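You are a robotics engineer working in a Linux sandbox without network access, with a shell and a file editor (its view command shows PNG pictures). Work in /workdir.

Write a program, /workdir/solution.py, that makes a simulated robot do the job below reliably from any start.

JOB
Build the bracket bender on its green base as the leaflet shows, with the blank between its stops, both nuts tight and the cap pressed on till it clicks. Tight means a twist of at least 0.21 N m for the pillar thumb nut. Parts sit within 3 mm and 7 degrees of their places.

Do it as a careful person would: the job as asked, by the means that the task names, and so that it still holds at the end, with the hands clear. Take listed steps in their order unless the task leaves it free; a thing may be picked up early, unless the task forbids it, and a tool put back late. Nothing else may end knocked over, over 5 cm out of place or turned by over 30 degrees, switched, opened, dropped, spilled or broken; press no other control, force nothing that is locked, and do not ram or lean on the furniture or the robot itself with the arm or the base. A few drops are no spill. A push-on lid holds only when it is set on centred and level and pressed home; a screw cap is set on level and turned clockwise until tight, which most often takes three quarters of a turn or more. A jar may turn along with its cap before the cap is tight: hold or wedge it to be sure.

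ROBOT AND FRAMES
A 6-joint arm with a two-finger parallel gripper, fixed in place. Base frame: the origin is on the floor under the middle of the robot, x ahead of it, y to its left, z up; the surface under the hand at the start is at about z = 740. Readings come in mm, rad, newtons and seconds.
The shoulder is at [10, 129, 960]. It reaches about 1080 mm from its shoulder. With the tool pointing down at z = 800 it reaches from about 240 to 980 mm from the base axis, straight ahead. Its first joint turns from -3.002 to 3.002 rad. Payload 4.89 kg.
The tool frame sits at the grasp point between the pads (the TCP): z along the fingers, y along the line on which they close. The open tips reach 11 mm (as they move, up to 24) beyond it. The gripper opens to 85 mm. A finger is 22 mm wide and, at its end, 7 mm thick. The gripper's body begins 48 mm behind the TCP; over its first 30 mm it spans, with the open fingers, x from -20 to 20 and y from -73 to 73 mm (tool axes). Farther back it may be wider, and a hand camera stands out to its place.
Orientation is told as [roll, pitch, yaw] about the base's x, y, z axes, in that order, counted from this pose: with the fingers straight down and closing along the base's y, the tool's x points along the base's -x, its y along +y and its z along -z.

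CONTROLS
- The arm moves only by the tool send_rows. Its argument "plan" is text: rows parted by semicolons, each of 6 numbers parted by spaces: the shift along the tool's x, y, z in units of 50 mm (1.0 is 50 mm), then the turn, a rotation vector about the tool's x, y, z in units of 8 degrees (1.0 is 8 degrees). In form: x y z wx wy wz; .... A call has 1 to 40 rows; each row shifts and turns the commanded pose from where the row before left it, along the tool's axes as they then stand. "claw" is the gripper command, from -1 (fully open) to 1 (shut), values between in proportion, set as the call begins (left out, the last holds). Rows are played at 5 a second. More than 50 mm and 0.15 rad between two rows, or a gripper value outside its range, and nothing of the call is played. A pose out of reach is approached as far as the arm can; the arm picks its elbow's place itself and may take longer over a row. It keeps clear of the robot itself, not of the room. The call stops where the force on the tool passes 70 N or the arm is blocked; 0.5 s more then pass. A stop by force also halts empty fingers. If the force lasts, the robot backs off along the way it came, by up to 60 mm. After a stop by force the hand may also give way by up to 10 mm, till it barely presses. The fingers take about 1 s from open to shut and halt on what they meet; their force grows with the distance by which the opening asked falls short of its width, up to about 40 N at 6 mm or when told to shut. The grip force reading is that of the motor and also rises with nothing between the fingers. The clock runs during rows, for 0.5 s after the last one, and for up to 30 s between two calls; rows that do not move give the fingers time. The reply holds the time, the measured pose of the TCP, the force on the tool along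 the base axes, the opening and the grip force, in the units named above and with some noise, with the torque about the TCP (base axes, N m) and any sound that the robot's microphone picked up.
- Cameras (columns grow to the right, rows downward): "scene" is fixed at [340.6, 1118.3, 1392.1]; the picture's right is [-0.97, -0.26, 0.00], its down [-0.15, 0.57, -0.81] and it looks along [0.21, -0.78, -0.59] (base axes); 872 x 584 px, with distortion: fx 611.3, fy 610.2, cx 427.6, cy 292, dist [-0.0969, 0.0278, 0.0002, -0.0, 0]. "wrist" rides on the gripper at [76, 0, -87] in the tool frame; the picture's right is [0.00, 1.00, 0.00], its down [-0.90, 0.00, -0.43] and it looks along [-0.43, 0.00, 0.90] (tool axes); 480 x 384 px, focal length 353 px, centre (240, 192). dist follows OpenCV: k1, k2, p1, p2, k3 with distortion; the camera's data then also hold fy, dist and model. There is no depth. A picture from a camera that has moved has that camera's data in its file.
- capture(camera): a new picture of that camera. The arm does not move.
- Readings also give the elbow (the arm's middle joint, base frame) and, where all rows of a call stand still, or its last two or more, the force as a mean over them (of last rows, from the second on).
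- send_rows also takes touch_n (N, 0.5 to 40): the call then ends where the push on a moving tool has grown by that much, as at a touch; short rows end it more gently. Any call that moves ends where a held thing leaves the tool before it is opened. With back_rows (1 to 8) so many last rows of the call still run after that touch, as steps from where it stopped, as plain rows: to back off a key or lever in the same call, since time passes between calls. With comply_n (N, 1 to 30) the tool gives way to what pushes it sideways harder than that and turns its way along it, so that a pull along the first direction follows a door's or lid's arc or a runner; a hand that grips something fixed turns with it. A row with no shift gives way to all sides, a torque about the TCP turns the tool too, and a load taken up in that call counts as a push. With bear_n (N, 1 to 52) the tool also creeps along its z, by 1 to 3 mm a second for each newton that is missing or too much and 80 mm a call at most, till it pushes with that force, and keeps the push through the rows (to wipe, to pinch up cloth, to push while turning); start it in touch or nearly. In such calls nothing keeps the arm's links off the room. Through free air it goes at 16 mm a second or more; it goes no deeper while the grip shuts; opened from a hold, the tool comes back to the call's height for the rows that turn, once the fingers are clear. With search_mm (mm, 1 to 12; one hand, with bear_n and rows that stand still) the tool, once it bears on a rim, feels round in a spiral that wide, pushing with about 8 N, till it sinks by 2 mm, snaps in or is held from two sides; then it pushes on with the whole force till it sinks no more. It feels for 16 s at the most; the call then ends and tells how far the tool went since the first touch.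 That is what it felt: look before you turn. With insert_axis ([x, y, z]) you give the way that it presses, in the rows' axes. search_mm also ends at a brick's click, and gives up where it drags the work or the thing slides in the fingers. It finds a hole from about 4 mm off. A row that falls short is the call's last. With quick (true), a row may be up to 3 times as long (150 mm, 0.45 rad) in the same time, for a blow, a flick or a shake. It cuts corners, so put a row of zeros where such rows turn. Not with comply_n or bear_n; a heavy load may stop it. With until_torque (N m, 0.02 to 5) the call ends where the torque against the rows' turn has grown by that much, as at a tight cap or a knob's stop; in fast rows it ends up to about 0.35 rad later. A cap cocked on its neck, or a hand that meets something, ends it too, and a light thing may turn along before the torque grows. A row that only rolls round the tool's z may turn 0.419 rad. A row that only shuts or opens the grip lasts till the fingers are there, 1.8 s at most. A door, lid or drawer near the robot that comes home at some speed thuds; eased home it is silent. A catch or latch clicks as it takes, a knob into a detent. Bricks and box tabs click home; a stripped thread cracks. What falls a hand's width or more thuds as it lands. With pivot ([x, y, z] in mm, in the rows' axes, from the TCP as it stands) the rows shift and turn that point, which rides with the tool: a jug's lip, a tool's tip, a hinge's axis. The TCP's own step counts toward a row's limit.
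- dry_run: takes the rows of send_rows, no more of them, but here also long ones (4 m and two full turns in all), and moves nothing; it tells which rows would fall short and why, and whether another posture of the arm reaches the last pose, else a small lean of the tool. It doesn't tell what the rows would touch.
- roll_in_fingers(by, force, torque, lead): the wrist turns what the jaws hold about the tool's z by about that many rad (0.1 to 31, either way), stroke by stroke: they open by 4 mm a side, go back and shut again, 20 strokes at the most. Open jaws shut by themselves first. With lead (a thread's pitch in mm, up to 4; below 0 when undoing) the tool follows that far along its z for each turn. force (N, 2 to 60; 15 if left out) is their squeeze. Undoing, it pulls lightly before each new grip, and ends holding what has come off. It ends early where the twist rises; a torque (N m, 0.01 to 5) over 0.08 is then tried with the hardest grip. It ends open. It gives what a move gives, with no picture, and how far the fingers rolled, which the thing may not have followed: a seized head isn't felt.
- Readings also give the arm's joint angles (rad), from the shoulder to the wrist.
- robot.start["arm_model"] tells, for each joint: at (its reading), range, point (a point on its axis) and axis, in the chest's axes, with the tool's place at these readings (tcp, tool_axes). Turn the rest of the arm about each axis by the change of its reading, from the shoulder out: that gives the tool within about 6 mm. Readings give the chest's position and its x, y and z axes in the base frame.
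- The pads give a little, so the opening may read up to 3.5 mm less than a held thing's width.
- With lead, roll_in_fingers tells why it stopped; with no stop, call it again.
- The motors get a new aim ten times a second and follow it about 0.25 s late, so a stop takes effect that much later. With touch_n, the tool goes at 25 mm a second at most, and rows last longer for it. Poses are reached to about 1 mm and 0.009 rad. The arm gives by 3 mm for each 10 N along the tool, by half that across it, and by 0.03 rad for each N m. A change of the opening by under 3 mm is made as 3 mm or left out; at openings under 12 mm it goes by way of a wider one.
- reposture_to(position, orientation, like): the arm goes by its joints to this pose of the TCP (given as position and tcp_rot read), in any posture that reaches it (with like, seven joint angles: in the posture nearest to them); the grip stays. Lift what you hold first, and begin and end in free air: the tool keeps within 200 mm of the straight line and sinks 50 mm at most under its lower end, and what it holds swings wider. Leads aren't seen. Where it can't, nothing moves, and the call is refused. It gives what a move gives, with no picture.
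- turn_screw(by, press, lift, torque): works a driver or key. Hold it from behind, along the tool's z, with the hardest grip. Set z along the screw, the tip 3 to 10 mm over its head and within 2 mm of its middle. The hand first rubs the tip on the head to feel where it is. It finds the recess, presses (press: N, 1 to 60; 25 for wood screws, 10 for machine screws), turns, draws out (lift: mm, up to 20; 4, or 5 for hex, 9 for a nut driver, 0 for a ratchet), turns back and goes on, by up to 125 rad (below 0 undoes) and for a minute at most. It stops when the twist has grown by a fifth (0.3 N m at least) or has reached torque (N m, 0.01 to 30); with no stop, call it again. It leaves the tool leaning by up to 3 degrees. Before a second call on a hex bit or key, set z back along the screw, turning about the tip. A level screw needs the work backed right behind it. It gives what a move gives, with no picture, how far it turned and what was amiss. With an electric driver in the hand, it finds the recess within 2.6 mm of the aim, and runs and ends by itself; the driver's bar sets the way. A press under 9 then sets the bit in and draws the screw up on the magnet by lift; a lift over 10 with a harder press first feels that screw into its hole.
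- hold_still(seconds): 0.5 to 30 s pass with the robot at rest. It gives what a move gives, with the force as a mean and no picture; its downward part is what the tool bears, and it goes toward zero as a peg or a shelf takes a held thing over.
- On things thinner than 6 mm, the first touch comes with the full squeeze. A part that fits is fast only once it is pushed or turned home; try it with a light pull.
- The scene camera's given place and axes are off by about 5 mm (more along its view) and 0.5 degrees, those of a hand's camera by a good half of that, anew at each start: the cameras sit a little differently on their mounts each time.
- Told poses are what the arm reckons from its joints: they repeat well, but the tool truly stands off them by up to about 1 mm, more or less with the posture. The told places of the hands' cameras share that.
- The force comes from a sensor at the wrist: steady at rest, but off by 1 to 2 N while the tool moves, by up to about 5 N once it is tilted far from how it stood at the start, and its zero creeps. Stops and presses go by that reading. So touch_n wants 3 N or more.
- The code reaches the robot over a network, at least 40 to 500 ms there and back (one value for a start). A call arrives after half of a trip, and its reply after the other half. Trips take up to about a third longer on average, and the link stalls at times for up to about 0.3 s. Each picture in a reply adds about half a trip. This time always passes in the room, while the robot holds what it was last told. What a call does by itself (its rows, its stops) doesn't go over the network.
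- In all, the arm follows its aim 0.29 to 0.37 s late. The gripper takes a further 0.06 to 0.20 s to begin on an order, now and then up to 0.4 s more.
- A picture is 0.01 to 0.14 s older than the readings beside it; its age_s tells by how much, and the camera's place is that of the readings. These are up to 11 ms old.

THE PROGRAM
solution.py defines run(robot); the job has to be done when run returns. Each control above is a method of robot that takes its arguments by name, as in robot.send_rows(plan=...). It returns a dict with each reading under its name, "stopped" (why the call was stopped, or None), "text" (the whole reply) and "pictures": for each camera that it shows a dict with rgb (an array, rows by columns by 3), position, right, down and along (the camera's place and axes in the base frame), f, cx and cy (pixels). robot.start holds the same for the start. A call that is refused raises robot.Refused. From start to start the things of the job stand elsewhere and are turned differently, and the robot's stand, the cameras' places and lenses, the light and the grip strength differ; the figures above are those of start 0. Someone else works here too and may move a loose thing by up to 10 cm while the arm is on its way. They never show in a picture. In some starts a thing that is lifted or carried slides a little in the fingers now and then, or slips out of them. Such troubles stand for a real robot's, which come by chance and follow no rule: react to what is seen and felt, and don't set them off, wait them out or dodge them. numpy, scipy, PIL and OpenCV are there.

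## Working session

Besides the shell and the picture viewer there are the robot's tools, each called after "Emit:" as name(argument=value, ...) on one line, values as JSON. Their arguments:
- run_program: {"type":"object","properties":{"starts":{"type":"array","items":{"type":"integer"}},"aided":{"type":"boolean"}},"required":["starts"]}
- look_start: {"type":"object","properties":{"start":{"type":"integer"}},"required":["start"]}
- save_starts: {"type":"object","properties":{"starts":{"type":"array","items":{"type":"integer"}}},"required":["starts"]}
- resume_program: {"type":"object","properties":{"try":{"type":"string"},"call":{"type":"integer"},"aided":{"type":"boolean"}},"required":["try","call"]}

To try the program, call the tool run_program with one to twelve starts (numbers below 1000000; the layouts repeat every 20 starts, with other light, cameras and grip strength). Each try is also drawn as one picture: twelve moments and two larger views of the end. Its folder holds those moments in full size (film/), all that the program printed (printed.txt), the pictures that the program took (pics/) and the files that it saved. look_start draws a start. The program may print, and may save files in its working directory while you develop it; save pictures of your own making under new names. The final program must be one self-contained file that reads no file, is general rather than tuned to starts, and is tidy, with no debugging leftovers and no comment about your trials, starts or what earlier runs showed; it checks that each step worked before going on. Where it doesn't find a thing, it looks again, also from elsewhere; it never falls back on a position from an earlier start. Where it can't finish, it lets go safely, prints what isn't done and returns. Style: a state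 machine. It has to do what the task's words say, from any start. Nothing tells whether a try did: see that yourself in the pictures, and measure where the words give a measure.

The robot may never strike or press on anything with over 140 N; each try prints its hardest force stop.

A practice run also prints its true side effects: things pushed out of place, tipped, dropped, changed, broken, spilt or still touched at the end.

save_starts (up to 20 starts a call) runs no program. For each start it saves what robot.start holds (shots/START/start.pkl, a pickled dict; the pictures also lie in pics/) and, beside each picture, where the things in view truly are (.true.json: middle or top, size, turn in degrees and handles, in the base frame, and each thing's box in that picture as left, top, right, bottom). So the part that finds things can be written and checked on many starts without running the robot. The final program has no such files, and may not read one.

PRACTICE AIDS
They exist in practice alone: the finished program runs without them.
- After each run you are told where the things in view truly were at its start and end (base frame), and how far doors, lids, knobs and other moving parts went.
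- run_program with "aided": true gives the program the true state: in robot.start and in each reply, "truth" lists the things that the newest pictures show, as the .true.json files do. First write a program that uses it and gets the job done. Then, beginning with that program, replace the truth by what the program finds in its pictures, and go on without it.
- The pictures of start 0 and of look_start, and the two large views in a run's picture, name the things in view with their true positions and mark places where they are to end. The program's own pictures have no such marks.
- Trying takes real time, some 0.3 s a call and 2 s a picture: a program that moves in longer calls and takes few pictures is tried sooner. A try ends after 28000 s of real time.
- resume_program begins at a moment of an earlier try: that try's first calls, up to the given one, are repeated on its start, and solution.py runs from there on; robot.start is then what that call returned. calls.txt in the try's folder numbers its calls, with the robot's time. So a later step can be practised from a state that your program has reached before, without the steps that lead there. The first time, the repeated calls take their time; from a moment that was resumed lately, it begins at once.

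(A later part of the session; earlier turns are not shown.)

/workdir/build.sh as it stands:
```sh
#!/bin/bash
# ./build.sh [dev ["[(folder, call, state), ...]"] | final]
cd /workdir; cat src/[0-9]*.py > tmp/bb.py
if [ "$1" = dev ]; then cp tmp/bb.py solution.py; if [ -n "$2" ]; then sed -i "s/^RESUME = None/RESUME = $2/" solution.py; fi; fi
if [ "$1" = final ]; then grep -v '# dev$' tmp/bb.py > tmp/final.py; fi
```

Emit:
run_program(starts=[400,402,403,405,408,410,411,413,415,416,417,418])

```text
start 400: the program ran to its end; ended at 1541 s after 519 calls; force stops 0; side effects: none; picture: runs/027_start400/film.png
truly, at the start (base frame, mm): bender base middle [600.0, 325.0, 794.0], turned -90.0 degrees; channel die middle [677.0, 559.0, 761.0], turned -85.0 degrees; scribed bracket blank middle [609.0, 554.0, 762.0], turned -85.0 degrees; punch plate middle [672.0, 50.0, 763.0], turned -90.0 degrees; forming punch middle [586.0, 173.0, 776.0], turned 83.0 degrees; steel dowel middle [552.0, 552.0, 764.0], turned -123.0 degrees; blank stop middle [537.0, 520.0, 763.0], turned -85.0 degrees; spring seat middle [537.0, 694.0, 759.0], turned -85.0 degrees; urethane spring middle [615.0, 721.0, 771.0], turned 69.0 degrees; guide bush middle [541.0, 88.0, 759.0], turned -72.0 degrees; pillar washer middle [526.0, 8.0, 759.0], turned -90.0 degrees; steel dowel middle [595.0, 460.0, 744.0], turned 173.0 degrees; blank stop middle [536.0, 450.0, 744.0], turned 93.0 degrees; spring seat middle [541.0, 642.0, 759.0], turned -85.0 degrees; urethane spring middle [688.0, 689.0, 771.0], turned 42.0 degrees; guide bush middle [598.0, 64.0, 759.0], turned -90.0 degrees
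truly, at the end (base frame, mm): bender base middle [600.0, 325.0, 794.0], turned -90.0 degrees; channel die middle [601.0, 326.0, 770.0], turned -90.0 degrees; scribed bracket blank middle [601.0, 326.0, 783.0], turned -90.0 degrees; punch plate middle [600.0, 325.0, 814.0], turned 90.0 degrees; forming punch middle [600.0, 324.0, 815.0], turned 90.0 degrees; spring seat middle [600.0, 415.0, 760.0], turned -64.0 degrees; urethane spring middle [600.0, 415.0, 785.0], turned 45.0 degrees; guide bush middle [600.0, 235.0, 818.0], turned -51.0 degrees; pillar washer middle [600.0, 415.0, 830.0], turned -46.0 degrees; urethane spring middle [600.0, 235.0, 785.0], turned 32.0 degrees; guide bush middle [600.0, 415.0, 818.0], turned -56.0 degrees; pillar washer middle [600.0, 235.0, 830.0], turned -60.0 degrees; striking cap middle [600.0, 324.0, 841.0], turned 31.0 degrees; pillar thumb nut middle [600.0, 415.0, 840.0], turned -90.0 degrees; pillar thumb nut middle [600.0, 235.0, 840.0], turned -122.0 degrees; bender leaflet middle [852.0, 313.0, 873.0], turned -92.0 degrees
The bender is built: both nuts are tight and the cap has clicked.

start 402: the program ran to its end; ended at 1237 s after 422 calls; force stops 0; side effects: none; picture: runs/027_start402/film.png
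truly, at the start (base frame, mm): bender base middle [609.0, 368.0, 794.0], turned -175.0 degrees; channel die middle [663.0, 557.0, 761.0], turned -84.0 degrees; scribed bracket blank middle [595.0, 550.0, 762.0], turned -84.0 degrees; punch plate middle [672.0, 50.0, 763.0], turned -90.0 degrees; forming punch middle [631.0, 209.0, 767.0], turned -172.0 degrees; steel dowel middle [648.0, 653.0, 764.0], turned -156.0 degrees; blank stop middle [525.0, 515.0, 763.0], turned -84.0 degrees; spring seat middle [520.0, 689.0, 759.0], turned -84.0 degrees; urethane spring middle [591.0, 684.0, 771.0], turned -84.0 degrees; guide bush middle [525.0, 110.0, 759.0], turned -67.0 degrees; pillar washer middle [526.0, 8.0, 759.0], turned -90.0 degrees; steel dowel middle [520.0, 602.0, 764.0], turned -44.0 degrees; blank stop middle [528.0, 485.0, 763.0], turned -84.0 degrees; spring seat middle [526.0, 637.0, 759.0], turned -84.0 degrees; urethane spring middle [651.0, 710.0, 771.0], turned 81.0 degrees; guide bush middle [598.0, 64.0, 759.0], turned -90.0 degrees
truly, at the end (base frame, mm): bender base middle [609.0, 368.0, 794.0], turned -175.0 degrees; channel die middle [609.0, 368.0, 770.0], turned -175.0 degrees; punch plate middle [609.0, 368.0, 814.0], turned 5.0 degrees; forming punch middle [609.0, 368.0, 815.0], turned -175.0 degrees; guide bush middle [519.0, 361.0, 818.0], turned -41.0 degrees; pillar washer middle [698.0, 375.0, 830.0], turned -40.0 degrees; guide bush middle [698.0, 375.0, 818.0], turned -68.0 degrees; pillar washer middle [519.0, 361.0, 830.0], turned -57.0 degrees; striking cap middle [609.0, 368.0, 841.0], turned -52.0 degrees; pillar thumb nut middle [699.0, 376.0, 840.0], turned -120.0 degrees; pillar thumb nut middle [519.0, 361.0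, 840.0], turned -119.0 degrees; bender leaflet middle [847.0, 266.0, 873.0], turned -88.0 degrees; die parts board middle [592.0, 598.0, 752.0], turned -84.0 degrees; punch parts board middle [600.0, 50.0, 752.0], turned -90.0 degrees
The bender is built: both nuts are tight and the cap has clicked.

start 403: the program ran to its end; ended at 1419 s after 501 calls; force stops 0; side effects: none; picture: runs/027_start403/film.png
truly, at the start (base frame, mm): bender base middle [646.0, 38.0, 794.0], turned 6.0 degrees; channel die middle [716.0, 246.0, 761.0], turned -95.0 degrees; scribed bracket blank middle [648.0, 252.0, 762.0], turned -95.0 degrees; punch plate middle [718.0, -246.0, 763.0], turned -91.0 degrees; forming punch middle [626.0, -124.0, 776.0], turned 2.0 degrees; steel dowel middle [567.0, 419.0, 764.0], turned 109.0 degrees; blank stop middle [572.0, 230.0, 763.0], turned -95.0 degrees; spring seat middle [601.0, 402.0, 759.0], turned -95.0 degrees; urethane spring middle [674.0, 421.0, 771.0], turned 146.0 degrees; guide bush middle [572.0, -229.0, 759.0], turned -91.0 degrees; pillar washer middle [571.0, -285.0, 759.0], turned -91.0 degrees; steel dowel middle [683.0, 344.0, 764.0], turned 9.0 degrees; blank stop middle [569.0, 201.0, 763.0], turned -95.0 degrees; spring seat middle [597.0, 351.0, 759.0], turned -95.0 degrees; urethane spring middle [730.0, 378.0, 771.0], turned -95.0 degrees; guide bush middle [644.0, -231.0, 759.0], turned -91.0 degrees
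truly, at the end (base frame, mm): bender base middle [646.0, 38.0, 794.0], turned 6.0 degrees; punch plate middle [646.0, 38.0, 814.0], turned 6.0 degrees; forming punch middle [646.0, 37.0, 815.0], turned 6.0 degrees; guide bush middle [736.0, 47.0, 818.0], turned -62.0 degrees; pillar washer middle [735.0, 47.0, 830.0], turned -56.0 degrees; guide bush middle [557.0, 28.0, 818.0], turned -56.0 degrees; striking cap middle [646.0, 37.0, 841.0], turned 47.0 degrees; pillar thumb nut middle [735.0, 47.0, 840.0], turned -114.0 degrees; pillar thumb nut middle [556.0, 28.0, 840.0], turned -109.0 degrees; bender leaflet middle [906.0, -28.0, 873.0], turned -92.0 degrees; die parts board middle [654.0, 299.0, 752.0], turned -95.0 degrees; punch parts board middle [646.0, -245.0, 752.0], turned -91.0 degrees
bring: the arm did not arrive (stopped in row 11: the held thing left the tool)
bring: the arm did not arrive (stopped in row 7: the held thing left the tool)
aim: the cap is not where it was
The bender is built: both nuts are tight and the cap has clicked.

start 405: the program ran to its end; ended at 1244 s after 408 calls; force stops 0; side effects: none; picture: runs/027_start405/film.png
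truly, at the start (base frame, mm): bender base middle [708.0, 99.0, 794.0], turned 13.0 degrees; channel die middle [766.0, 302.0, 761.0], turned -90.0 degrees; scribed bracket blank middle [698.0, 302.0, 762.0], turned -90.0 degrees; punch plate middle [782.0, -199.0, 763.0], turned -95.0 degrees; forming punch middle [715.0, -109.0, 776.0], turned -95.0 degrees; steel dowel middle [596.0, 482.0, 755.0], turned -48.0 degrees; blank stop middle [624.0, 274.0, 763.0], turned -90.0 degrees; spring seat middle [638.0, 448.0, 759.0], turned -90.0 degrees; urethane spring middle [725.0, 405.0, 771.0], turned -2.0 degrees; guide bush middle [629.0, -120.0, 759.0], turned -33.0 degrees; pillar washer middle [633.0, -230.0, 759.0], turned -95.0 degrees; steel dowel middle [825.0, 371.0, 755.0], turned 120.0 degrees; blank stop middle [624.0, 244.0, 763.0], turned -90.0 degrees; spring seat middle [638.0, 396.0, 759.0], turned -90.0 degrees; urethane spring middle [768.0, 435.0, 771.0], turned -90.0 degrees; guide bush middle [692.0, -173.0, 759.0], turned 142.0 degrees
truly, at the end (base frame, mm): bender base middle [708.0, 99.0, 794.0], turned 13.0 degrees; channel die middle [707.0, 98.0, 770.0], turned -168.0 degrees; punch plate middle [708.0, 99.0, 814.0], turned 13.0 degrees; forming punch middle [709.0, 99.0, 815.0], turned -168.0 degrees; guide bush middle [620.0, 79.0, 818.0], turned -5.0 degrees; pillar washer middle [796.0, 119.0, 830.0], turned -69.0 degrees; spring seat middle [620.0, 79.0, 760.0], turned -105.0 degrees; guide bush middle [796.0, 119.0, 818.0], turned 174.0 degrees; pillar washer middle [621.0, 80.0, 830.0], turned -73.0 degrees; striking cap middle [709.0, 99.0, 841.0], turned -144.0 degrees; pillar thumb nut middle [796.0, 119.0, 840.0],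 turned -115.0 degrees; pillar thumb nut middle [620.0, 79.0, 840.0], turned -112.0 degrees; bender leaflet middle [958.0, 98.0, 873.0], turned -90.0 degrees; die parts board middle [700.0, 350.0, 752.0], turned -90.0 degrees; punch parts board middle [710.0, -194.0, 752.0], turned -95.0 degrees
The bender is built: both nuts are tight and the cap has clicked.

start 408: the program ran to its end; ended at 1428 s after 501 calls; force stops 0; side effects: none; picture: runs/027_start408/film.png
truly, at the start (base frame, mm): bender base middle [585.0, 294.0, 794.0], turned -173.0 degrees; channel die middle [666.0, 552.0, 761.0], turned -90.0 degrees; scribed bracket blank middle [598.0, 552.0, 762.0], turned -90.0 degrees; punch plate middle [678.0, 58.0, 763.0], turned -91.0 degrees; forming punch middle [592.0, 168.0, 776.0], turned -6.0 degrees; steel dowel middle [645.0, 717.0, 764.0], turned 173.0 degrees; blank stop middle [524.0, 524.0, 763.0], turned -90.0 degrees; spring seat middle [538.0, 698.0, 759.0], turned -90.0 degrees; urethane spring middle [587.0, 658.0, 771.0], turned -66.0 degrees; guide bush middle [519.0, 89.0, 759.0], turned -108.0 degrees; pillar washer middle [531.0, 17.0, 759.0], turned -91.0 degrees; steel dowel middle [576.0, 731.0, 755.0], turned 31.0 degrees; blank stop middle [524.0, 494.0, 763.0], turned -90.0 degrees; spring seat middle [538.0, 646.0, 759.0], turned -90.0 degrees; urethane spring middle [681.0, 712.0, 771.0], turned 99.0 degrees; guide bush middle [604.0, 72.0, 759.0], turned -91.0 degrees
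truly, at the end (base frame, mm): bender base middle [585.0, 294.0, 794.0], turned -173.0 degrees; channel die middle [585.0, 294.0, 770.0], turned -172.0 degrees; scribed bracket blank middle [584.0, 294.0, 783.0], turned -172.0 degrees; punch plate middle [585.0, 295.0, 814.0], turned 7.0 degrees; forming punch middle [585.0, 295.0, 815.0], turned 7.0 degrees; guide bush middle [496.0, 283.0, 818.0], turned -75.0 degrees; pillar washer middle [674.0, 306.0, 830.0], turned -54.0 degrees; guide bush middle [674.0, 306.0, 818.0], turned -54.0 degrees; pillar washer middle [496.0, 283.0, 830.0], turned -52.0 degrees; striking cap middle [585.0, 295.0, 841.0], turned 30.0 degrees; pillar thumb nut middle [674.0, 305.0, 840.0], turned -112.0 degrees; pillar thumb nut middle [496.0, 283.0, 840.0], turned -117.0 degrees; bender leaflet middle [850.0, 324.0, 873.0], turned -89.0 degrees; punch parts board middle [606.0, 58.0, 752.0], turned -91.0 degrees; die parts board middle [600.0, 600.0, 752.0], turned -90.0 degrees
bring: the arm did not arrive (stopped in row 10: the held thing left the tool)
The bender is built: both nuts are tight and the cap has clicked.

start 410: the program ran to its end; ended at 1118 s after 384 calls; force stops 0; side effects: none; picture: runs/027_start410/film.png
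truly, at the start (base frame, mm): bender base middle [583.0, 407.0, 794.0], turned -45.0 degrees; channel die middle [466.0, 616.0, 761.0], turned -46.0 degrees; scribed bracket blank middle [417.0, 569.0, 762.0], turned -46.0 degrees; punch plate middle [820.0, 277.0, 763.0], turned -42.0 degrees; forming punch middle [708.0, 280.0, 776.0], turned -42.0 degrees; steel dowel middle [296.0, 660.0, 764.0], turned -70.0 degrees; blank stop middle [383.0, 498.0, 763.0], turned -46.0 degrees; spring seat middle [272.0, 633.0, 759.0], turned -46.0 degrees; urethane spring middle [307.0, 702.0, 771.0], turned 133.0 degrees; guide bush middle [712.0, 179.0, 759.0], turned -42.0 degrees; pillar washer middle [753.0, 141.0, 759.0], turned -42.0 degrees; steel dowel middle [363.0, 645.0, 764.0], turned -54.0 degrees; blank stop middle [403.0, 476.0, 763.0], turned -46.0 degrees; spring seat middle [308.0, 595.0, 759.0], turned -46.0 degrees; urethane spring middle [375.0, 714.0, 771.0], turned -46.0 degrees; guide bush middle [760.0, 232.0, 759.0], turned -42.0 degrees
truly, at the end (base frame, mm): bender base middle [583.0, 407.0, 794.0], turned -45.0 degrees; channel die middle [583.0, 407.0, 770.0], turned 135.0 degrees; scribed bracket blank middle [583.0, 406.0, 783.0], turned 135.0 degrees; punch plate middle [584.0, 406.0, 814.0], turned -45.0 degrees; forming punch middle [584.0, 407.0, 815.0], turned -45.0 degrees; guide bush middle [520.0, 470.0, 818.0], turned -9.0 degrees; pillar washer middle [520.0, 470.0, 830.0], turned -8.0 degrees; guide bush middle [647.0, 343.0, 818.0], turned -29.0 degrees; pillar washer middle [647.0, 343.0, 830.0], turned -16.0 degrees; striking cap middle [584.0, 407.0, 841.0], turned -18.0 degrees; pillar thumb nut middle [520.0, 470.0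, 840.0], turned -74.0 degrees; pillar thumb nut middle [647.0, 343.0, 840.0], turned -91.0 degrees; bender leaflet middle [707.0, 651.0, 873.0], turned -45.0 degrees; punch parts board middle [772.0, 224.0, 752.0], turned -42.0 degrees; die parts board middle [385.0, 605.0, 752.0], turned -46.0 degrees
The bender is built: both nuts are tight and the cap has clicked.

start 411: the program ran to its end; ended at 1339 s after 471 calls; force stops 0; side effects: none; picture: runs/027_start411/film.png
truly, at the start (base frame, mm): bender base middle [610.0, 357.0, 794.0], turned -10.0 degrees; channel die middle [673.0, 557.0, 761.0], turned -94.0 degrees; scribed bracket blank middle [606.0, 562.0, 762.0], turned -94.0 degrees; punch plate middle [672.0, 50.0, 763.0], turned -90.0 degrees; forming punch middle [547.0, 196.0, 767.0], turned -100.0 degrees; steel dowel middle [658.0, 645.0, 764.0], turned 127.0 degrees; blank stop middle [530.0, 539.0, 763.0], turned -94.0 degrees; spring seat middle [556.0, 712.0, 759.0], turned -94.0 degrees; urethane spring middle [505.0, 715.0, 771.0], turned -178.0 degrees; guide bush middle [526.0, 64.0, 759.0], turned -90.0 degrees; pillar washer middle [526.0, 8.0, 759.0], turned -90.0 degrees; steel dowel middle [593.0, 664.0, 764.0], turned -12.0 degrees; blank stop middle [544.0, 473.0, 744.0], turned 175.0 degrees; spring seat middle [552.0, 660.0, 759.0], turned -94.0 degrees; urethane spring middle [694.0, 713.0, 771.0], turned 110.0 degrees; guide bush middle [598.0, 64.0, 759.0], turned -90.0 degrees
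truly, at the end (base frame, mm): bender base middle [610.0, 357.0, 794.0], turned -10.0 degrees; channel die middle [610.0, 357.0, 770.0], turned 170.0 degrees; punch plate middle [610.0, 357.0, 814.0], turned -10.0 degrees; forming punch middle [611.0, 357.0, 815.0], turned -10.0 degrees; spring seat middle [521.0, 372.0, 760.0], turned -126.0 degrees; guide bush middle [521.0, 372.0, 818.0], turned -60.0 degrees; pillar washer middle [521.0, 372.0, 830.0], turned -49.0 degrees; guide bush middle [699.0, 341.0, 818.0], turned -62.0 degrees; pillar washer middle [699.0, 341.0, 830.0], turned -62.0 degrees; striking cap middle [611.0, 357.0, 842.0], turned -76.0 degrees; pillar thumb nut middle [521.0, 372.0, 840.0], turned -116.0 degrees; pillar thumb nut middle [699.0, 341.0, 840.0], turned -117.0 degrees; bender leaflet middle [850.0, 303.0, 873.0], turned -89.0 degrees; die parts board middle [611.0, 610.0, 752.0], turned -94.0 degrees; punch parts board middle [600.0, 50.0, 752.0], turned -90.0 degrees
park: the arm did not arrive (stopped in row 9: the held thing left the tool)
The bender is built: both nuts are tight and the cap has clicked.

start 413: the program ran to its end; ended at 1385 s after 472 calls; force stops 0; side effects: none; picture: runs/027_start413/film.png
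truly, at the start (base frame, mm): bender base middle [596.0, 215.0, 794.0], turned -2.0 degrees; channel die middle [670.0, 453.0, 761.0], turned -86.0 degrees; scribed bracket blank middle [602.0, 449.0, 762.0], turned -86.0 degrees; punch plate middle [672.0, -50.0, 763.0], turned -90.0 degrees; forming punch middle [591.0, 109.0, 767.0], turned 63.0 degrees; steel dowel middle [732.0, 401.0, 755.0], turned 116.0 degrees; blank stop middle [530.0, 415.0, 763.0], turned -86.0 degrees; spring seat middle [532.0, 590.0, 759.0], turned -86.0 degrees; urethane spring middle [654.0, 615.0, 771.0], turned 7.0 degrees; guide bush middle [525.0, -16.0, 759.0], turned 149.0 degrees; pillar washer middle [526.0, -92.0, 759.0], turned -90.0 degrees; steel dowel middle [603.0, 532.0, 764.0], turned -43.0 degrees; blank stop middle [532.0, 385.0, 763.0], turned -86.0 degrees; spring seat middle [536.0, 538.0, 759.0], turned -86.0 degrees; urethane spring middle [669.0, 559.0, 771.0], turned -101.0 degrees; guide bush middle [603.0, -19.0, 759.0], turned 6.0 degrees
truly, at the end (base frame, mm): bender base middle [596.0, 215.0, 794.0], turned -2.0 degrees; channel die middle [596.0, 215.0, 770.0], turned 178.0 degrees; scribed bracket blank middle [596.0, 215.0, 783.0], turned 178.0 degrees; punch plate middle [596.0, 215.0, 814.0], turned -2.0 degrees; forming punch middle [596.0, 215.0, 815.0], turned 178.0 degrees; guide bush middle [506.0, 219.0, 818.0], turned -174.0 degrees; pillar washer middle [506.0, 219.0, 830.0], turned -48.0 degrees; guide bush middle [686.0, 212.0, 818.0], turned 29.0 degrees; pillar washer middle [686.0, 212.0, 830.0], turned -62.0 degrees; striking cap middle [596.0, 215.0, 841.0], turned 168.0 degrees; pillar thumb nut middle [506.0, 219.0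, 840.0], turned -106.0 degrees; pillar thumb nut middle [686.0, 212.0, 840.0], turned -101.0 degrees; bender leaflet middle [846.0, 208.0, 873.0], turned -90.0 degrees; punch parts board middle [600.0, -50.0, 752.0], turned -90.0 degrees; die parts board middle [601.0, 497.0, 752.0], turned -86.0 degrees
slide_out: there is no room to grip the dowel
The bender is built: both nuts are tight and the cap has clicked.

start 415: the program ran to its end; ended at 1340 s after 443 calls; force stops 0; side effects: none; picture: runs/027_start415/film.png
truly, at the start (base frame, mm): bender base middle [584.0, 257.0, 794.0], turned -43.0 degrees; channel die middle [666.0, 502.0, 761.0], turned -90.0 degrees; scribed bracket blank middle [598.0, 502.0, 762.0], turned -90.0 degrees; punch plate middle [672.0, 0.0, 763.0], turned -90.0 degrees; forming punch middle [598.0, 85.0, 776.0], turned -90.0 degrees; steel dowel middle [723.0, 588.0, 755.0], turned -129.0 degrees; blank stop middle [524.0, 474.0, 763.0], turned -90.0 degrees; spring seat middle [538.0, 648.0, 759.0], turned -90.0 degrees; urethane spring middle [469.0, 707.0, 754.0], turned 28.0 degrees; guide bush middle [529.0, 52.0, 759.0], turned 44.0 degrees; pillar washer middle [526.0, -42.0, 759.0], turned -90.0 degrees; steel dowel middle [589.0, 593.0, 764.0], turned -14.0 degrees; blank stop middle [524.0, 444.0, 763.0], turned -90.0 degrees; spring seat middle [538.0, 596.0, 759.0], turned -90.0 degrees; urethane spring middle [682.0, 660.0, 771.0], turned -173.0 degrees; guide bush middle [598.0, 14.0, 759.0], turned -90.0 degrees
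truly, at the end (base frame, mm): bender base middle [584.0, 257.0, 794.0], turned -44.0 degrees; channel die middle [584.0, 258.0, 770.0], turned 136.0 degrees; scribed bracket blank middle [583.0, 257.0, 783.0], turned 136.0 degrees; punch plate middle [584.0, 257.0, 814.0], turned -44.0 degrees; forming punch middle [584.0, 257.0, 815.0], turned -44.0 degrees; spring seat middle [519.0, 319.0, 760.0], turned -165.0 degrees; urethane spring middle [518.0, 319.0, 785.0], turned 35.0 degrees; guide bush middle [649.0, 195.0, 818.0], turned 58.0 degrees; pillar washer middle [519.0, 319.0, 830.0], turned -70.0 degrees; guide bush middle [519.0, 319.0, 818.0], turned -60.0 degrees; pillar washer middle [649.0, 195.0, 830.0], turned -72.0 degrees; striking cap middle [584.0, 257.0, 841.0], turned 82.0 degrees; pillar thumb nut middle [519.0, 319.0, 840.0], turned -105.0 degrees; pillar thumb nut middle [649.0, 195.0, 840.0], turned 104.0 degrees; bender leaflet middle [836.0, 316.0, 873.0], turned -88.0 degrees; punch parts board middle [600.0, 0.0, 752.0], turned -90.0 degrees
The bender is built: both nuts are tight and the cap has clicked.

start 416: the program ran to its end; ended at 1637 s after 585 calls; force stops 0; side effects: none; picture: runs/027_start416/film.png
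truly, at the start (base frame, mm): bender base middle [600.0, 375.0, 794.0], turned -90.0 degrees; channel die middle [666.0, 602.0, 761.0], turned -90.0 degrees; scribed bracket blank middle [598.0, 602.0, 762.0], turned -90.0 degrees; punch plate middle [672.0, 100.0, 763.0], turned -90.0 degrees; forming punch middle [598.0, 185.0, 776.0], turned -90.0 degrees; steel dowel middle [561.0, 518.0, 755.0], turned -85.0 degrees; blank stop middle [524.0, 574.0, 763.0], turned -90.0 degrees; spring seat middle [538.0, 748.0, 759.0], turned -90.0 degrees; urethane spring middle [689.0, 816.0, 754.0], turned 179.0 degrees; guide bush middle [467.0, 4.0, 753.0], turned -32.0 degrees; pillar washer middle [526.0, 58.0, 759.0], turned -90.0 degrees; steel dowel middle [618.0, 676.0, 764.0], turned 175.0 degrees; blank stop middle [553.0, 534.0, 753.0], turned -170.0 degrees; spring seat middle [538.0, 696.0, 759.0], turned -90.0 degrees; urethane spring middle [660.0, 705.0, 771.0], turned 119.0 degrees; guide bush middle [598.0, 114.0, 759.0], turned -90.0 degrees
truly, at the end (base frame, mm): bender base middle [600.0, 375.0, 794.0], turned -90.0 degrees; channel die middle [601.0, 375.0, 770.0], turned -90.0 degrees; scribed bracket blank middle [601.0, 375.0, 783.0], turned -90.0 degrees; punch plate middle [600.0, 375.0, 814.0], turned 90.0 degrees; forming punch middle [600.0, 375.0, 815.0], turned -90.0 degrees; spring seat middle [600.0, 465.0, 760.0], turned -64.0 degrees; guide bush middle [600.0, 465.0, 818.0], turned 18.0 degrees; pillar washer middle [600.0, 465.0, 830.0], turned -45.0 degrees; spring seat middle [600.0, 285.0, 760.0], turned -25.0 degrees; guide bush middle [600.0, 285.0, 818.0], turned -67.0 degrees; pillar washer middle [600.0, 285.0, 830.0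], turned -67.0 degrees; striking cap middle [600.0, 375.0, 841.0], turned 133.0 degrees; pillar thumb nut middle [600.0, 465.0, 840.0], turned -109.0 degrees; pillar thumb nut middle [600.0, 285.0, 840.0], turned -124.0 degrees; bender leaflet middle [845.0, 391.0, 873.0], turned -94.0 degrees; die parts board middle [600.0, 650.0, 752.0], turned -90.0 degrees
take: the stop does not come up
The bender is built: both nuts are tight and the cap has clicked.

start 417: the program ran to its end; ended at 1487 s after 552 calls; force stops 0; side effects: none; picture: runs/027_start417/film.png
truly, at the start (base frame, mm): bender base middle [600.0, 349.0, 794.0], turned 21.0 degrees; channel die middle [657.0, 600.0, 761.0], turned -93.0 degrees; scribed bracket blank middle [589.0, 603.0, 762.0], turned -93.0 degrees; punch plate middle [672.0, 100.0, 763.0], turned -90.0 degrees; forming punch middle [598.0, 185.0, 776.0], turned -90.0 degrees; steel dowel middle [590.0, 527.0, 764.0], turned 92.0 degrees; blank stop middle [514.0, 579.0, 763.0], turned -93.0 degrees; spring seat middle [536.0, 752.0, 759.0], turned -93.0 degrees; urethane spring middle [593.0, 693.0, 771.0], turned -174.0 degrees; guide bush middle [526.0, 114.0, 759.0], turned -90.0 degrees; pillar washer middle [526.0, 58.0, 759.0], turned -90.0 degrees; steel dowel middle [722.0, 723.0, 755.0], turned -59.0 degrees; blank stop middle [512.0, 549.0, 763.0], turned -93.0 degrees; spring seat middle [534.0, 700.0, 759.0], turned -93.0 degrees; urethane spring middle [616.0, 773.0, 771.0], turned -98.0 degrees; guide bush middle [598.0, 114.0, 759.0], turned -90.0 degrees
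truly, at the end (base frame, mm): bender base middle [600.0, 349.0, 794.0], turned 21.0 degrees; punch plate middle [600.0, 349.0, 814.0], turned 20.0 degrees; forming punch middle [600.0, 349.0, 815.0], turned 20.0 degrees; guide bush middle [684.0, 381.0, 818.0], turned -53.0 degrees; pillar washer middle [684.0, 380.0, 830.0], turned -80.0 degrees; spring seat middle [516.0, 318.0, 760.0], turned -119.0 degrees; guide bush middle [516.0, 318.0, 818.0], turned -63.0 degrees; pillar washer middle [516.0, 318.0, 830.0], turned -69.0 degrees; striking cap middle [600.0, 349.0, 841.0], turned -71.0 degrees; pillar thumb nut middle [684.0, 381.0, 840.0], turned -118.0 degrees; pillar thumb nut middle [516.0, 317.0, 840.0], turned -117.0 degrees; bender leaflet middle [856.0, 345.0, 873.0], turned -93.0 degrees; punch parts board middle [600.0, 100.0, 752.0], turned -90.0 degrees; die parts board middle [593.0, 651.0, 752.0], turned -93.0 degrees
bring: the arm did not arrive (stopped in row 5: the held thing left the tool)
bring: the arm did not arrive (stopped in row 7: the held thing left the tool)
take: the fingers met something beside the bush
The bender is built: both nuts are tight and the cap has clicked.

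start 418: the program ran to its end; ended at 1656 s after 453 calls; force stops 0; side effects: none; picture: runs/027_start418/film.png
truly, at the start (base frame, mm): bender base middle [685.0, -195.0, 794.0], turned -2.0 degrees; channel die middle [768.0, 101.0, 761.0], turned -90.0 degrees; scribed bracket blank middle [700.0, 101.0, 762.0], turned -90.0 degrees; punch plate middle [772.0, -400.0, 763.0], turned -90.0 degrees; forming punch middle [671.0, -295.0, 776.0], turned -94.0 degrees; steel dowel middle [749.0, 283.0, 755.0], turned 129.0 degrees; blank stop middle [613.0, 89.0, 762.0], turned 54.0 degrees; spring seat middle [639.0, 246.0, 759.0], turned -90.0 degrees; urethane spring middle [709.0, 234.0, 771.0], turned -90.0 degrees; guide bush middle [626.0, -386.0, 759.0], turned -90.0 degrees; pillar washer middle [626.0, -442.0, 759.0], turned -90.0 degrees; steel dowel middle [802.0, 259.0, 764.0], turned 74.0 degrees; blank stop middle [627.0, 42.0, 763.0], turned -90.0 degrees; spring seat middle [640.0, 194.0, 759.0], turned -90.0 degrees; urethane spring middle [769.0, 234.0, 771.0], turned -90.0 degrees; guide bush middle [698.0, -386.0, 759.0], turned -90.0 degrees
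truly, at the end (base frame, mm): bender base middle [685.0, -195.0, 794.0], turned -2.0 degrees; channel die middle [684.0, -195.0, 770.0], turned -1.0 degrees; scribed bracket blank middle [685.0, -196.0, 783.0], turned -1.0 degrees; punch plate middle [685.0, -195.0, 814.0], turned -2.0 degrees; forming punch middle [686.0, -195.0, 815.0], turned 178.0 degrees; guide bush middle [595.0, -191.0, 818.0], turned -84.0 degrees; pillar washer middle [596.0, -191.0, 830.0], turned -85.0 degrees; guide bush middle [775.0, -199.0, 818.0], turned -78.0 degrees; pillar washer middle [775.0, -199.0, 830.0], turned -76.0 degrees; striking cap middle [686.0, -196.0, 842.0], turned 115.0 degrees; pillar thumb nut middle [775.0, -199.0, 840.0], turned -43.0 degrees; pillar thumb nut middle [595.0, -191.0, 840.0], turned -150.0 degrees; bender leaflet middle [940.0, -131.0, 873.0], turned -93.0 degrees; punch parts board middle [700.0, -400.0, 752.0], turned -90.0 degrees; die parts board middle [702.0, 149.0, 752.0], turned -90.0 degrees
slide_out: there is no room to grip the stop
try_nut: the nut is not tight yet
The bender is built: both nuts are tight and the cap has clicked.
```

```bash
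cd /workdir
cp -r src tmp/src_027; grep -c CRASH runs/027_*/log.txt | grep -v ":0"; n=$(grep -n "not tight" runs/027_start418/log.txt | head -1 | cut -d: -f1); sed -n "$((n-16)),$((n+30))p" runs/027_start418/log.txt | grep -v "\[v" | cut -c1-250; grep -h "^  try " runs/027_*/log.txt | cut -c1-200 | sed 's/the commanded pose is now the measured one//' 
```

```text
BRING t=1032 cpu=72 call=400 nut 90.00
  load * 0.67 [0.38 0.02 0.  ] [ 0.   -0.01  0.  ] 27.60
  load   0.69 [0.   0.01 0.64] [ 0.01 -0.01  0.  ] 27.60
  load   0.69 [0.01 0.   0.58] [ 0.01 -0.36  0.  ] 27.60
  stack 0.79 (0.30 0.15 -0.00 | 0.0 -0.0 -0.1) far 0.77 (0.30 0.45 -0.00 | 0.0 -0.0 -0.3)
INSERT t=1036 cpu=73 call=402 nut 90.00
  start False (-0.01 -0.14 0.01 | 0.2 0.2 0.2)
  bottom True [-0.27 -0.12  7.59] 0.00 [0.0, -0.6, -0.4]
SCREW t=1043 cpu=73 call=405 nut 90.00
  roll [ 596.21 -190.28  868.36] 42.00 18.33 None [0.04, 0.09, -0.01]
  roll [ 596.41 -190.68  865.86] 41.60 15.71 None [0.02, 0.1, -0.02]
  roll [ 597.06 -190.3   865.26] 41.20 5.58 the twist at the wrist rose to the torque asked for [0.04, 0.1, -0.04]
TRY_NUT t=1226 cpu=73 call=409 nut 90.00
  before [0.01, 0.04, -0.01] 21.90 27.60
  try None 27.20 [-0.07, 0.1, 0.11] (0.34 -1.03 0.10 | 0.1 -0.1 27.1)
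TROUBLE the nut is not tight yet
RECOVER t=1239 cpu=73 call=412 nut 90.00
REVIEW t=1240 cpu=73 call=413 nut 90.00
  seek base 0.77 (-0.32 -0.17 -0.00 | -0.0 -0.0 -0.0)
  check nut 0.88 (0.55 0.22 -0.33 | -0.0 0.0 -0.0) off 0.59 raised 0.88 (0.73 -0.00 -0.54 | -0.8 -0.7 -0.0) -0.29
REGRIP t=1254 cpu=74 call=419 nut 90.00
SCREW t=1264 cpu=74 call=422 nut 90.00
  roll [ 596.1  -190.41  861.86] 42.40 10.89 None [0.0, 0.1, -0.02]
  roll [ 595.6  -189.9   860.86] 41.60 10.54 None [0.01, 0.11, -0.03]
  roll [ 596.1  -190.66  859.85] 41.60 10.52 None [0.09, 0.08, -0.02]
  roll [ 595.81 -191.01  859.95] 41.60 9.43 None [0.03, 0.02, -0.02]
  roll [ 595.61 -191.21  859.55] 41.60 10.47 None [0.03, -0.01, -0.04]
TRY_NUT t=1610 cpu=75 call=427 nut 90.00
  before [0.05, -0.02, -0.03] 21.60 26.80
  try stopped in row 4: the torque grew by the amount asked; the commanded pose is now the measured one 27.20 [-0.04, -0.05, -0.15] (0.00 0.00 -0.10 | 0.1 -0.0 1.0)
CHECK t=1615 cpu=75 call=431 nut 90.00
  stack 0.78 (0.31 0.04 0.01 | -0.0 -0.0 -0.0) far 0.74 (0.30 0.33 0.01 | -0.0 -0.0 -0.2)
  check nut 0.78 (0.34 0.42 -0.22 | -0.0 -0.0 -0.0) off 0.54 raised 0.78 (0.45 0.54 -0.36 | 0.4 -0.4 -0.0) -0.22
CHOOSE t=1616 cpu=75 call=433 cap 0
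  plan cap (613.6 -292.5 760.4) L0.0 Y0.4 slant None open 43.60 room 12.00 lean 0.00 0.07 short 0.00 load [ 0.    0.   27.67]
AIM t=1616 cpu=76 call=434 cap 0
  aim cap (613.7 -292.5 760.4) L0.0 Y0.5 0.70 (0.11 0.02 -0.00 | -0.0 0.0 0.0)
TAKE t=1622 cpu=76 call=436 cap 0
  at (-0.27 0.05 0.63 | -0.0 0.1 -0.1) 43.50
  shut 27.20 21.70 [-0.1, -0.5, -0.2]
  lifted 27.20 [0.6, -0.4, -1.1] [0.06, 0.08, -0.05]
  try stopped in row 4: the torque grew by the amount asked;  27.30 [-0.15, 0.15, -0.13] (-0.01 0.00 -0.10 | 0.0 -0.1 1.4)
  try stopped in row 4: the torque grew by the amount asked;  26.70 [-0.08, 0.05, -0.2] (-0.01 0.00 -0.10 | -0.1 -0.0 1.2)
  try stopped in row 3: the torque grew by the amount asked;  27.30 [0.01, 0.01, -0.13] (-0.00 0.00 -0.00 | -0.0 0.0 0.7)
  try stopped in row 6: the torque grew by the amount asked;  27.30 [-0.03, 0.02, -0.09] (-0.10 -0.02 -0.10 | 0.0 0.0 2.9)
  try stopped in row 3: the torque grew by the amount asked;  27.20 [0.12, -0.11, -0.13] (0.00 0.00 -0.10 | 0.1 -0.0 0.6)
  try stopped in row 3: the torque grew by the amount asked;  26.70 [0.05, -0.15, -0.1] (0.00 0.00 -0.10 | 0.1 0.0 0.5)
  try stopped in row 3: the torque grew by the amount asked;  27.30 [0.12, 0.02, -0.17] (0.00 -0.00 0.00 | 0.0 0.0 0.7)
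  try stopped in row 3: the torque grew by the amount asked;  26.70 [0.07, 0.07, -0.05] (0.10 -0.02 -0.00 | 0.0 0.1 0.7)
  try stopped in row 3: the torque grew by the amount asked;  26.90 [-0.07, 0.06, -0.13] (0.01 0.00 -0.00 | -0.0 0.1 0.7)
  try stopped in row 4: the torque grew by the amount asked;  27.20 [-0.07, 0.04, -0.16] (0.01 0.01 -0.10 | 0.0 0.0 1.3)
  try stopped in row 3: the torque grew by the amount asked;  26.80 [-0.07, 0.0, -0.08] (0.09 0.02 -0.00 | -0.0 0.0 1.2)
  try stopped in row 4: the torque grew by the amount asked;  27.30 [-0.06, -0.01, -0.25] (-0.00 -0.01 0.00 | 0.1 0.0 1.1)
  try stopped in row 3: the torque grew by the amount asked;  26.80 [0.01, 0.08, -0.2] (-0.00 -0.00 0.00 | 0.1 0.0 0.6)
  try stopped in row 3: the torque grew by the amount asked;  26.80 [0.06, 0.03, -0.2] (-0.00 -0.00 -0.00 | -0.1 0.0 0.8)
  try stopped in row 3: the torque grew by the amount asked;  27.20 [0.0, -0.03, -0.05] (-0.00 0.00 0.00 | 0.0 0.0 0.4)
  try stopped in row 3: the torque grew by the amount asked;  27.20 [0.02, 0.01, -0.06] (-0.00 0.00 -0.00 | -0.1 0.0 0.4)
  try stopped in row 4: the torque grew by the amount asked;  27.30 [0.01, -0.05, 0.0] (0.08 -0.05 -0.10 | 0.0 -0.0 0.4)
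  try stopped in row 4: the torque grew by the amount asked;  27.30 [0.11, -0.05, -0.04] (-0.05 -0.08 -0.00 | 0.1 -0.0 1.0)
  try stopped in row 3: the torque grew by the amount asked;  27.20 [0.05, 0.02, -0.22] (-0.00 -0.00 -0.00 | -0.0 -0.1 0.7)
  try stopped in row 4: the torque grew by the amount asked;  27.20 [0.13, -0.08, -0.24] (-0.09 0.11 0.00 | -0.1 -0.0 0.5)
  try stopped in row 3: the torque grew by the amount asked;  27.20 [0.1, 0.0, -0.2] (0.00 0.00 -0.00 | 0.1 -0.0 0.6)
  try stopped in row 3: the torque grew by the amount asked;  26.80 [0.01, -0.02, -0.17] (0.00 0.00 -0.00 | 0.0 -0.0 0.6)
  try stopped in row 4: the torque grew by the amount asked;  27.60 [0.01, 0.06, -0.03] (-0.08 0.05 -0.00 | 0.0 0.0 0.5)
  try None 27.20 [-0.07, 0.1, 0.11] (0.34 -1.03 0.10 | 0.1 -0.1 27.1)
  try stopped in row 4: the torque grew by the amount asked;  27.20 [-0.04, -0.05, -0.15] (0.00 0.00 -0.10 | 0.1 -0.0 1.0)
```

View /workdir/runs/027_start418/film.png

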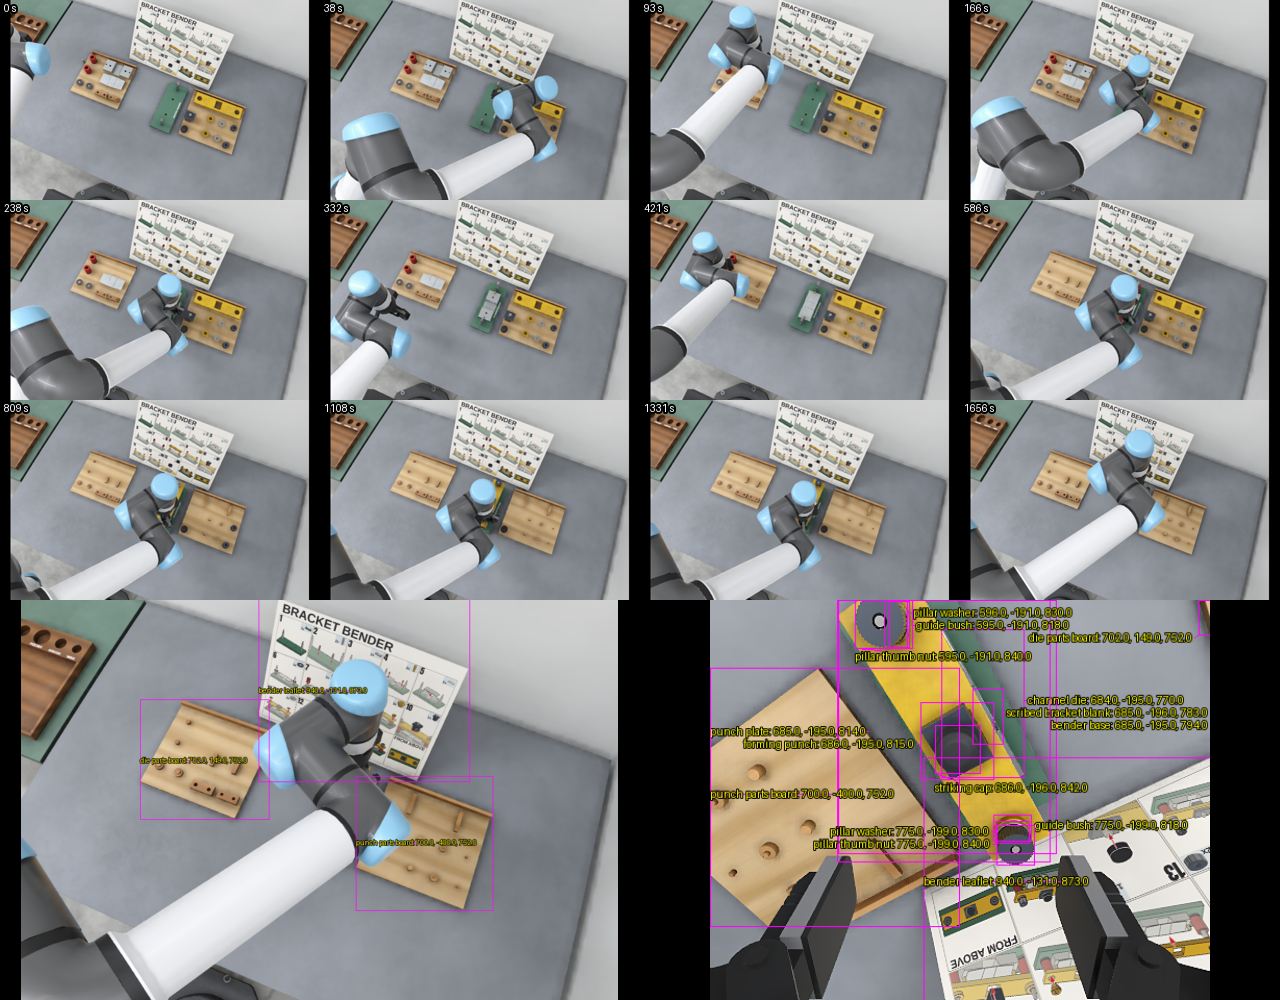

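```bash
cd /workdir && grep -ih "heard" runs/027_*/log.txt | grep -i "^  HEARD" | awk '{print $2}' | sort | uniq -c; ./build.sh final && wc -l tmp/final.py && sed -n 1,32p tmp/final.py; grep -n "log(\|keep(\|pickle\|open(\|dev\b\|truth\|RESUME\|traceback\|import " tmp/final.py; awk 'length>120' tmp/final.py | wc -l; grep -n "#" tmp/final.py | cut -c1-170; python -m pyflakes tmp/final.py 2>&1 | head; tail -8 tmp/final.py
```

```text
     12 snap
      4 thud
2042 tmp/final.py
"""Builds the bracket bender as its leaflet shows.

Units are mm, rad and N. A pose is a 4 x 4 matrix in the robot's base frame.
Things are found by laying the edges of their drawings over the pictures.
"""
import collections
import copy
import functools
import itertools

import cv2
import numpy as np
from scipy.optimize import least_squares
from scipy.spatial.transform import Rotation

cv2.setNumThreads(1)

# ---------------------------------------------------------------- geometry

UP = np.array([0.0, 0.0, 1.0])
DOWN = np.diag([-1.0, 1.0, -1.0, 1.0])
inverse = np.linalg.inv


def shift(x=0.0, y=0.0, z=0.0):
    pose = np.eye(4)
    pose[:3, 3] = x, y, z
    return pose


def turn(x=0.0, y=0.0, z=0.0):
    """The pose of a turn by this rotation vector."""
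6:import collections
7:import copy
8:import functools
9:import itertools
11:import cv2
12:import numpy as np
13:from scipy.optimize import least_squares
14:from scipy.spatial.transform import Rotation
444:        self.brightness = np.log(np.percentile(self.rgb[::8, ::8, 1], 75) + 8)
503:        colour = np.log(colour / 3 + 30)
617:                red, green, blue = np.log(view.sample(view.rgb, view.project(seen))[:, 0].T + 8.0)
646:            logs = np.log([view.sample(view.rgb, view.project(points + k * side)) + 30.0 for k in (-1, 0, 1)])
723:                    flat = cv2.log(np.float32(view.laid_flat(view.rgb, *square, cv2.BORDER_REPLICATE)) + 30)
806:        logs = np.log(np.float32(view.rgb) + 8)
1493:        return sorted(ways, key=lambda way: np.log(crowding(way)) + 0.01 * np.linalg.norm(way))
0
18:# ---------------------------------------------------------------- geometry
82:# ---------------------------------------------------------------- shapes
210:        self.enough = 0.6 * len(self.points)  # how many edge points tell this shape from another
303:# ---------------------------------------------------------------- drawings
310:LARGE = 30.0  # the size from which a part has edges enough to be told at a glance
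359:LETTERING = Shape([block(-42, 42, 33, 42, 0, 0.1), block(-42, 42, -42, -33, 0, 0.1)])  # on one side of the base
398:# Where each board offers its parts: the foot's place in the board's frame.
408:# The hand, in the tool frame; a finger's frame is at its tip, on the pad's face.
426:# ---------------------------------------------------------------- pictures
548:# ---------------------------------------------------------------- finding things
878:# ---------------------------------------------------------------- the arm
880:GIVE = 0.33  # how far the arm gives for each newton
881:BODY = 290.0  # the radius round the shoulder that the hand keeps out of
894:        self.offset = np.eye(4)  # from the told tool frame to the one between the pads
895:        self.bias = np.zeros(3)  # from the told places of the tool to those that the hand camera tells
896:        self.aim = self.pose  # where the rows so far have sent the tool
1031:# ---------------------------------------------------------------- the bench
1033:WRIST_ROOM = np.array([80, 80, 98])  # round each of the wrist's corners
1052:        self.guessed = []  # the poses at which parts were accepted in doubt
1053:        self.load = None  # the part in the hand, with its pose in the tool frame
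1288:# ---------------------------------------------------------------- grips
1300:GAP = 0.8  # the least room for a finger
1301:MOST_LEAN = 1.1  # of the hand
1302:TILTS = np.radians([0, 15, 25, 35, 45, 55])  # of the hand against a part's axis, to stand the part up
1303:SWINGS = np.radians([0, -15, 15, -30, 30, 45])  # of the hand against the vertical, to lay a part down
1542:# ---------------------------------------------------------------- the job
1544:TIGHT, TWIST, PITCH = 0.21, 0.3, 1.25  # the thumb nuts: the least twist, the one aimed at, and their thread
1545:TRIES = 14  # the troubles and detours that one step may take
1546:DISTURBS = {DIE: DOWEL, BLANK: STOP, SEAT: BLANK, SPRING: BLANK, BUSH: PLATE}  # what a mishap with a part may move
1547:PLAY = {PLATE: 1.9, BLANK: 2.5}  # how far the parts that nothing centres may lie off their places
1548:STAND = {NUT: 11, CAP: 8.5}  # how high over their places these come to rest by themselves
1574:            except Exception as trouble:  # a step that did not work, or a call that was refused
1580:    # Getting to know the bench
1659:    # One part
1733:        thin = part.hull[:, 2].max() - carry(tool, [0, 0, tip_reach(width)])[2] < 3.3  # the tips graze its floor
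1943:    # Trouble and the end
python3.13: No module named pyflakes
    def finish(self):
        self.arm.go(shift(z=80) @ self.arm.aim, exact=False)
        print("The bender is built: both nuts are tight and the cap has clicked.")


def run(robot):
    builder = Builder(robot)
    builder.run(builder.find_base)
```

```bash
cd /workdir && cat > tmp/unused.py <<'E'
import ast,re,collections
s=open('/workdir/tmp/final.py').read(); t=ast.parse(s)
names=collections.Counter(re.findall(r'[A-Za-z_]\w*',s))
for n in ast.walk(t):
    if isinstance(n,(ast.FunctionDef,ast.ClassDef)) and names[n.name]<2: print('unused def',n.name)
    if isinstance(n,ast.FunctionDef):
        st=[x.id for x in ast.walk(n) if isinstance(x,ast.Name) and isinstance(x.ctx,ast.Store)]
        ld={x.id for x in ast.walk(n) if isinstance(x,ast.Name) and isinstance(x.ctx,ast.Load)}
        for v in set(st)-ld-{'_'}: print('unused var',n.name,v)
        for a in n.args.args:
            if a.arg not in ld and a.arg!='self': print('unused arg',n.name,a.arg)
for n in t.body:
    if isinstance(n,ast.Assign):
        for x in ast.walk(n.targets[0]):
            if isinstance(x,ast.Name) and names[x.id]<2: print('unused const',x.id)
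print(len(re.findall(r'\n\n\n\n',s)),'triple blanks')
E
python tmp/unused.py
```

```text
unused arg outline eye
unused var put_down touched
unused var bring short
0 triple blanks
```

```bash
cd /workdir && for r in 018 019 020 021 024 027; do for f in runs/${r}_*/log.txt; do l=$(grep -m1 "^  leaflet" $f); echo "${f:5:12} ${l:-NONE}"; done; done | awk '{if($2=="NONE")print $1,"NONE"; else print $1,$(NF-1),$NF}' | sort -k2 -n | awk 'NR<=14 || $3>90' | paste - - - -
```

```text
019_start62/ 0.48 106.90	020_start80/ 0.48 12.91	027_start413 0.49 7.69	021_start210 0.50 84.91
024_start316 0.50 18.99	018_start61/ 0.51 19.54	018_start74/ 0.51 25.32	024_start301 0.51 19.20
027_start405 0.51 6.67	027_start408 0.51 34.33	018_start79/ 0.52 95.43	019_start88/ 0.52 33.69
021_start207 0.52 20.20	024_start306 0.52 17.81	018_start62/ 0.54 106.81	024_start319 0.57 94.21
027_start402 0.59 105.60	020_start99/ 0.67 97.87		
```

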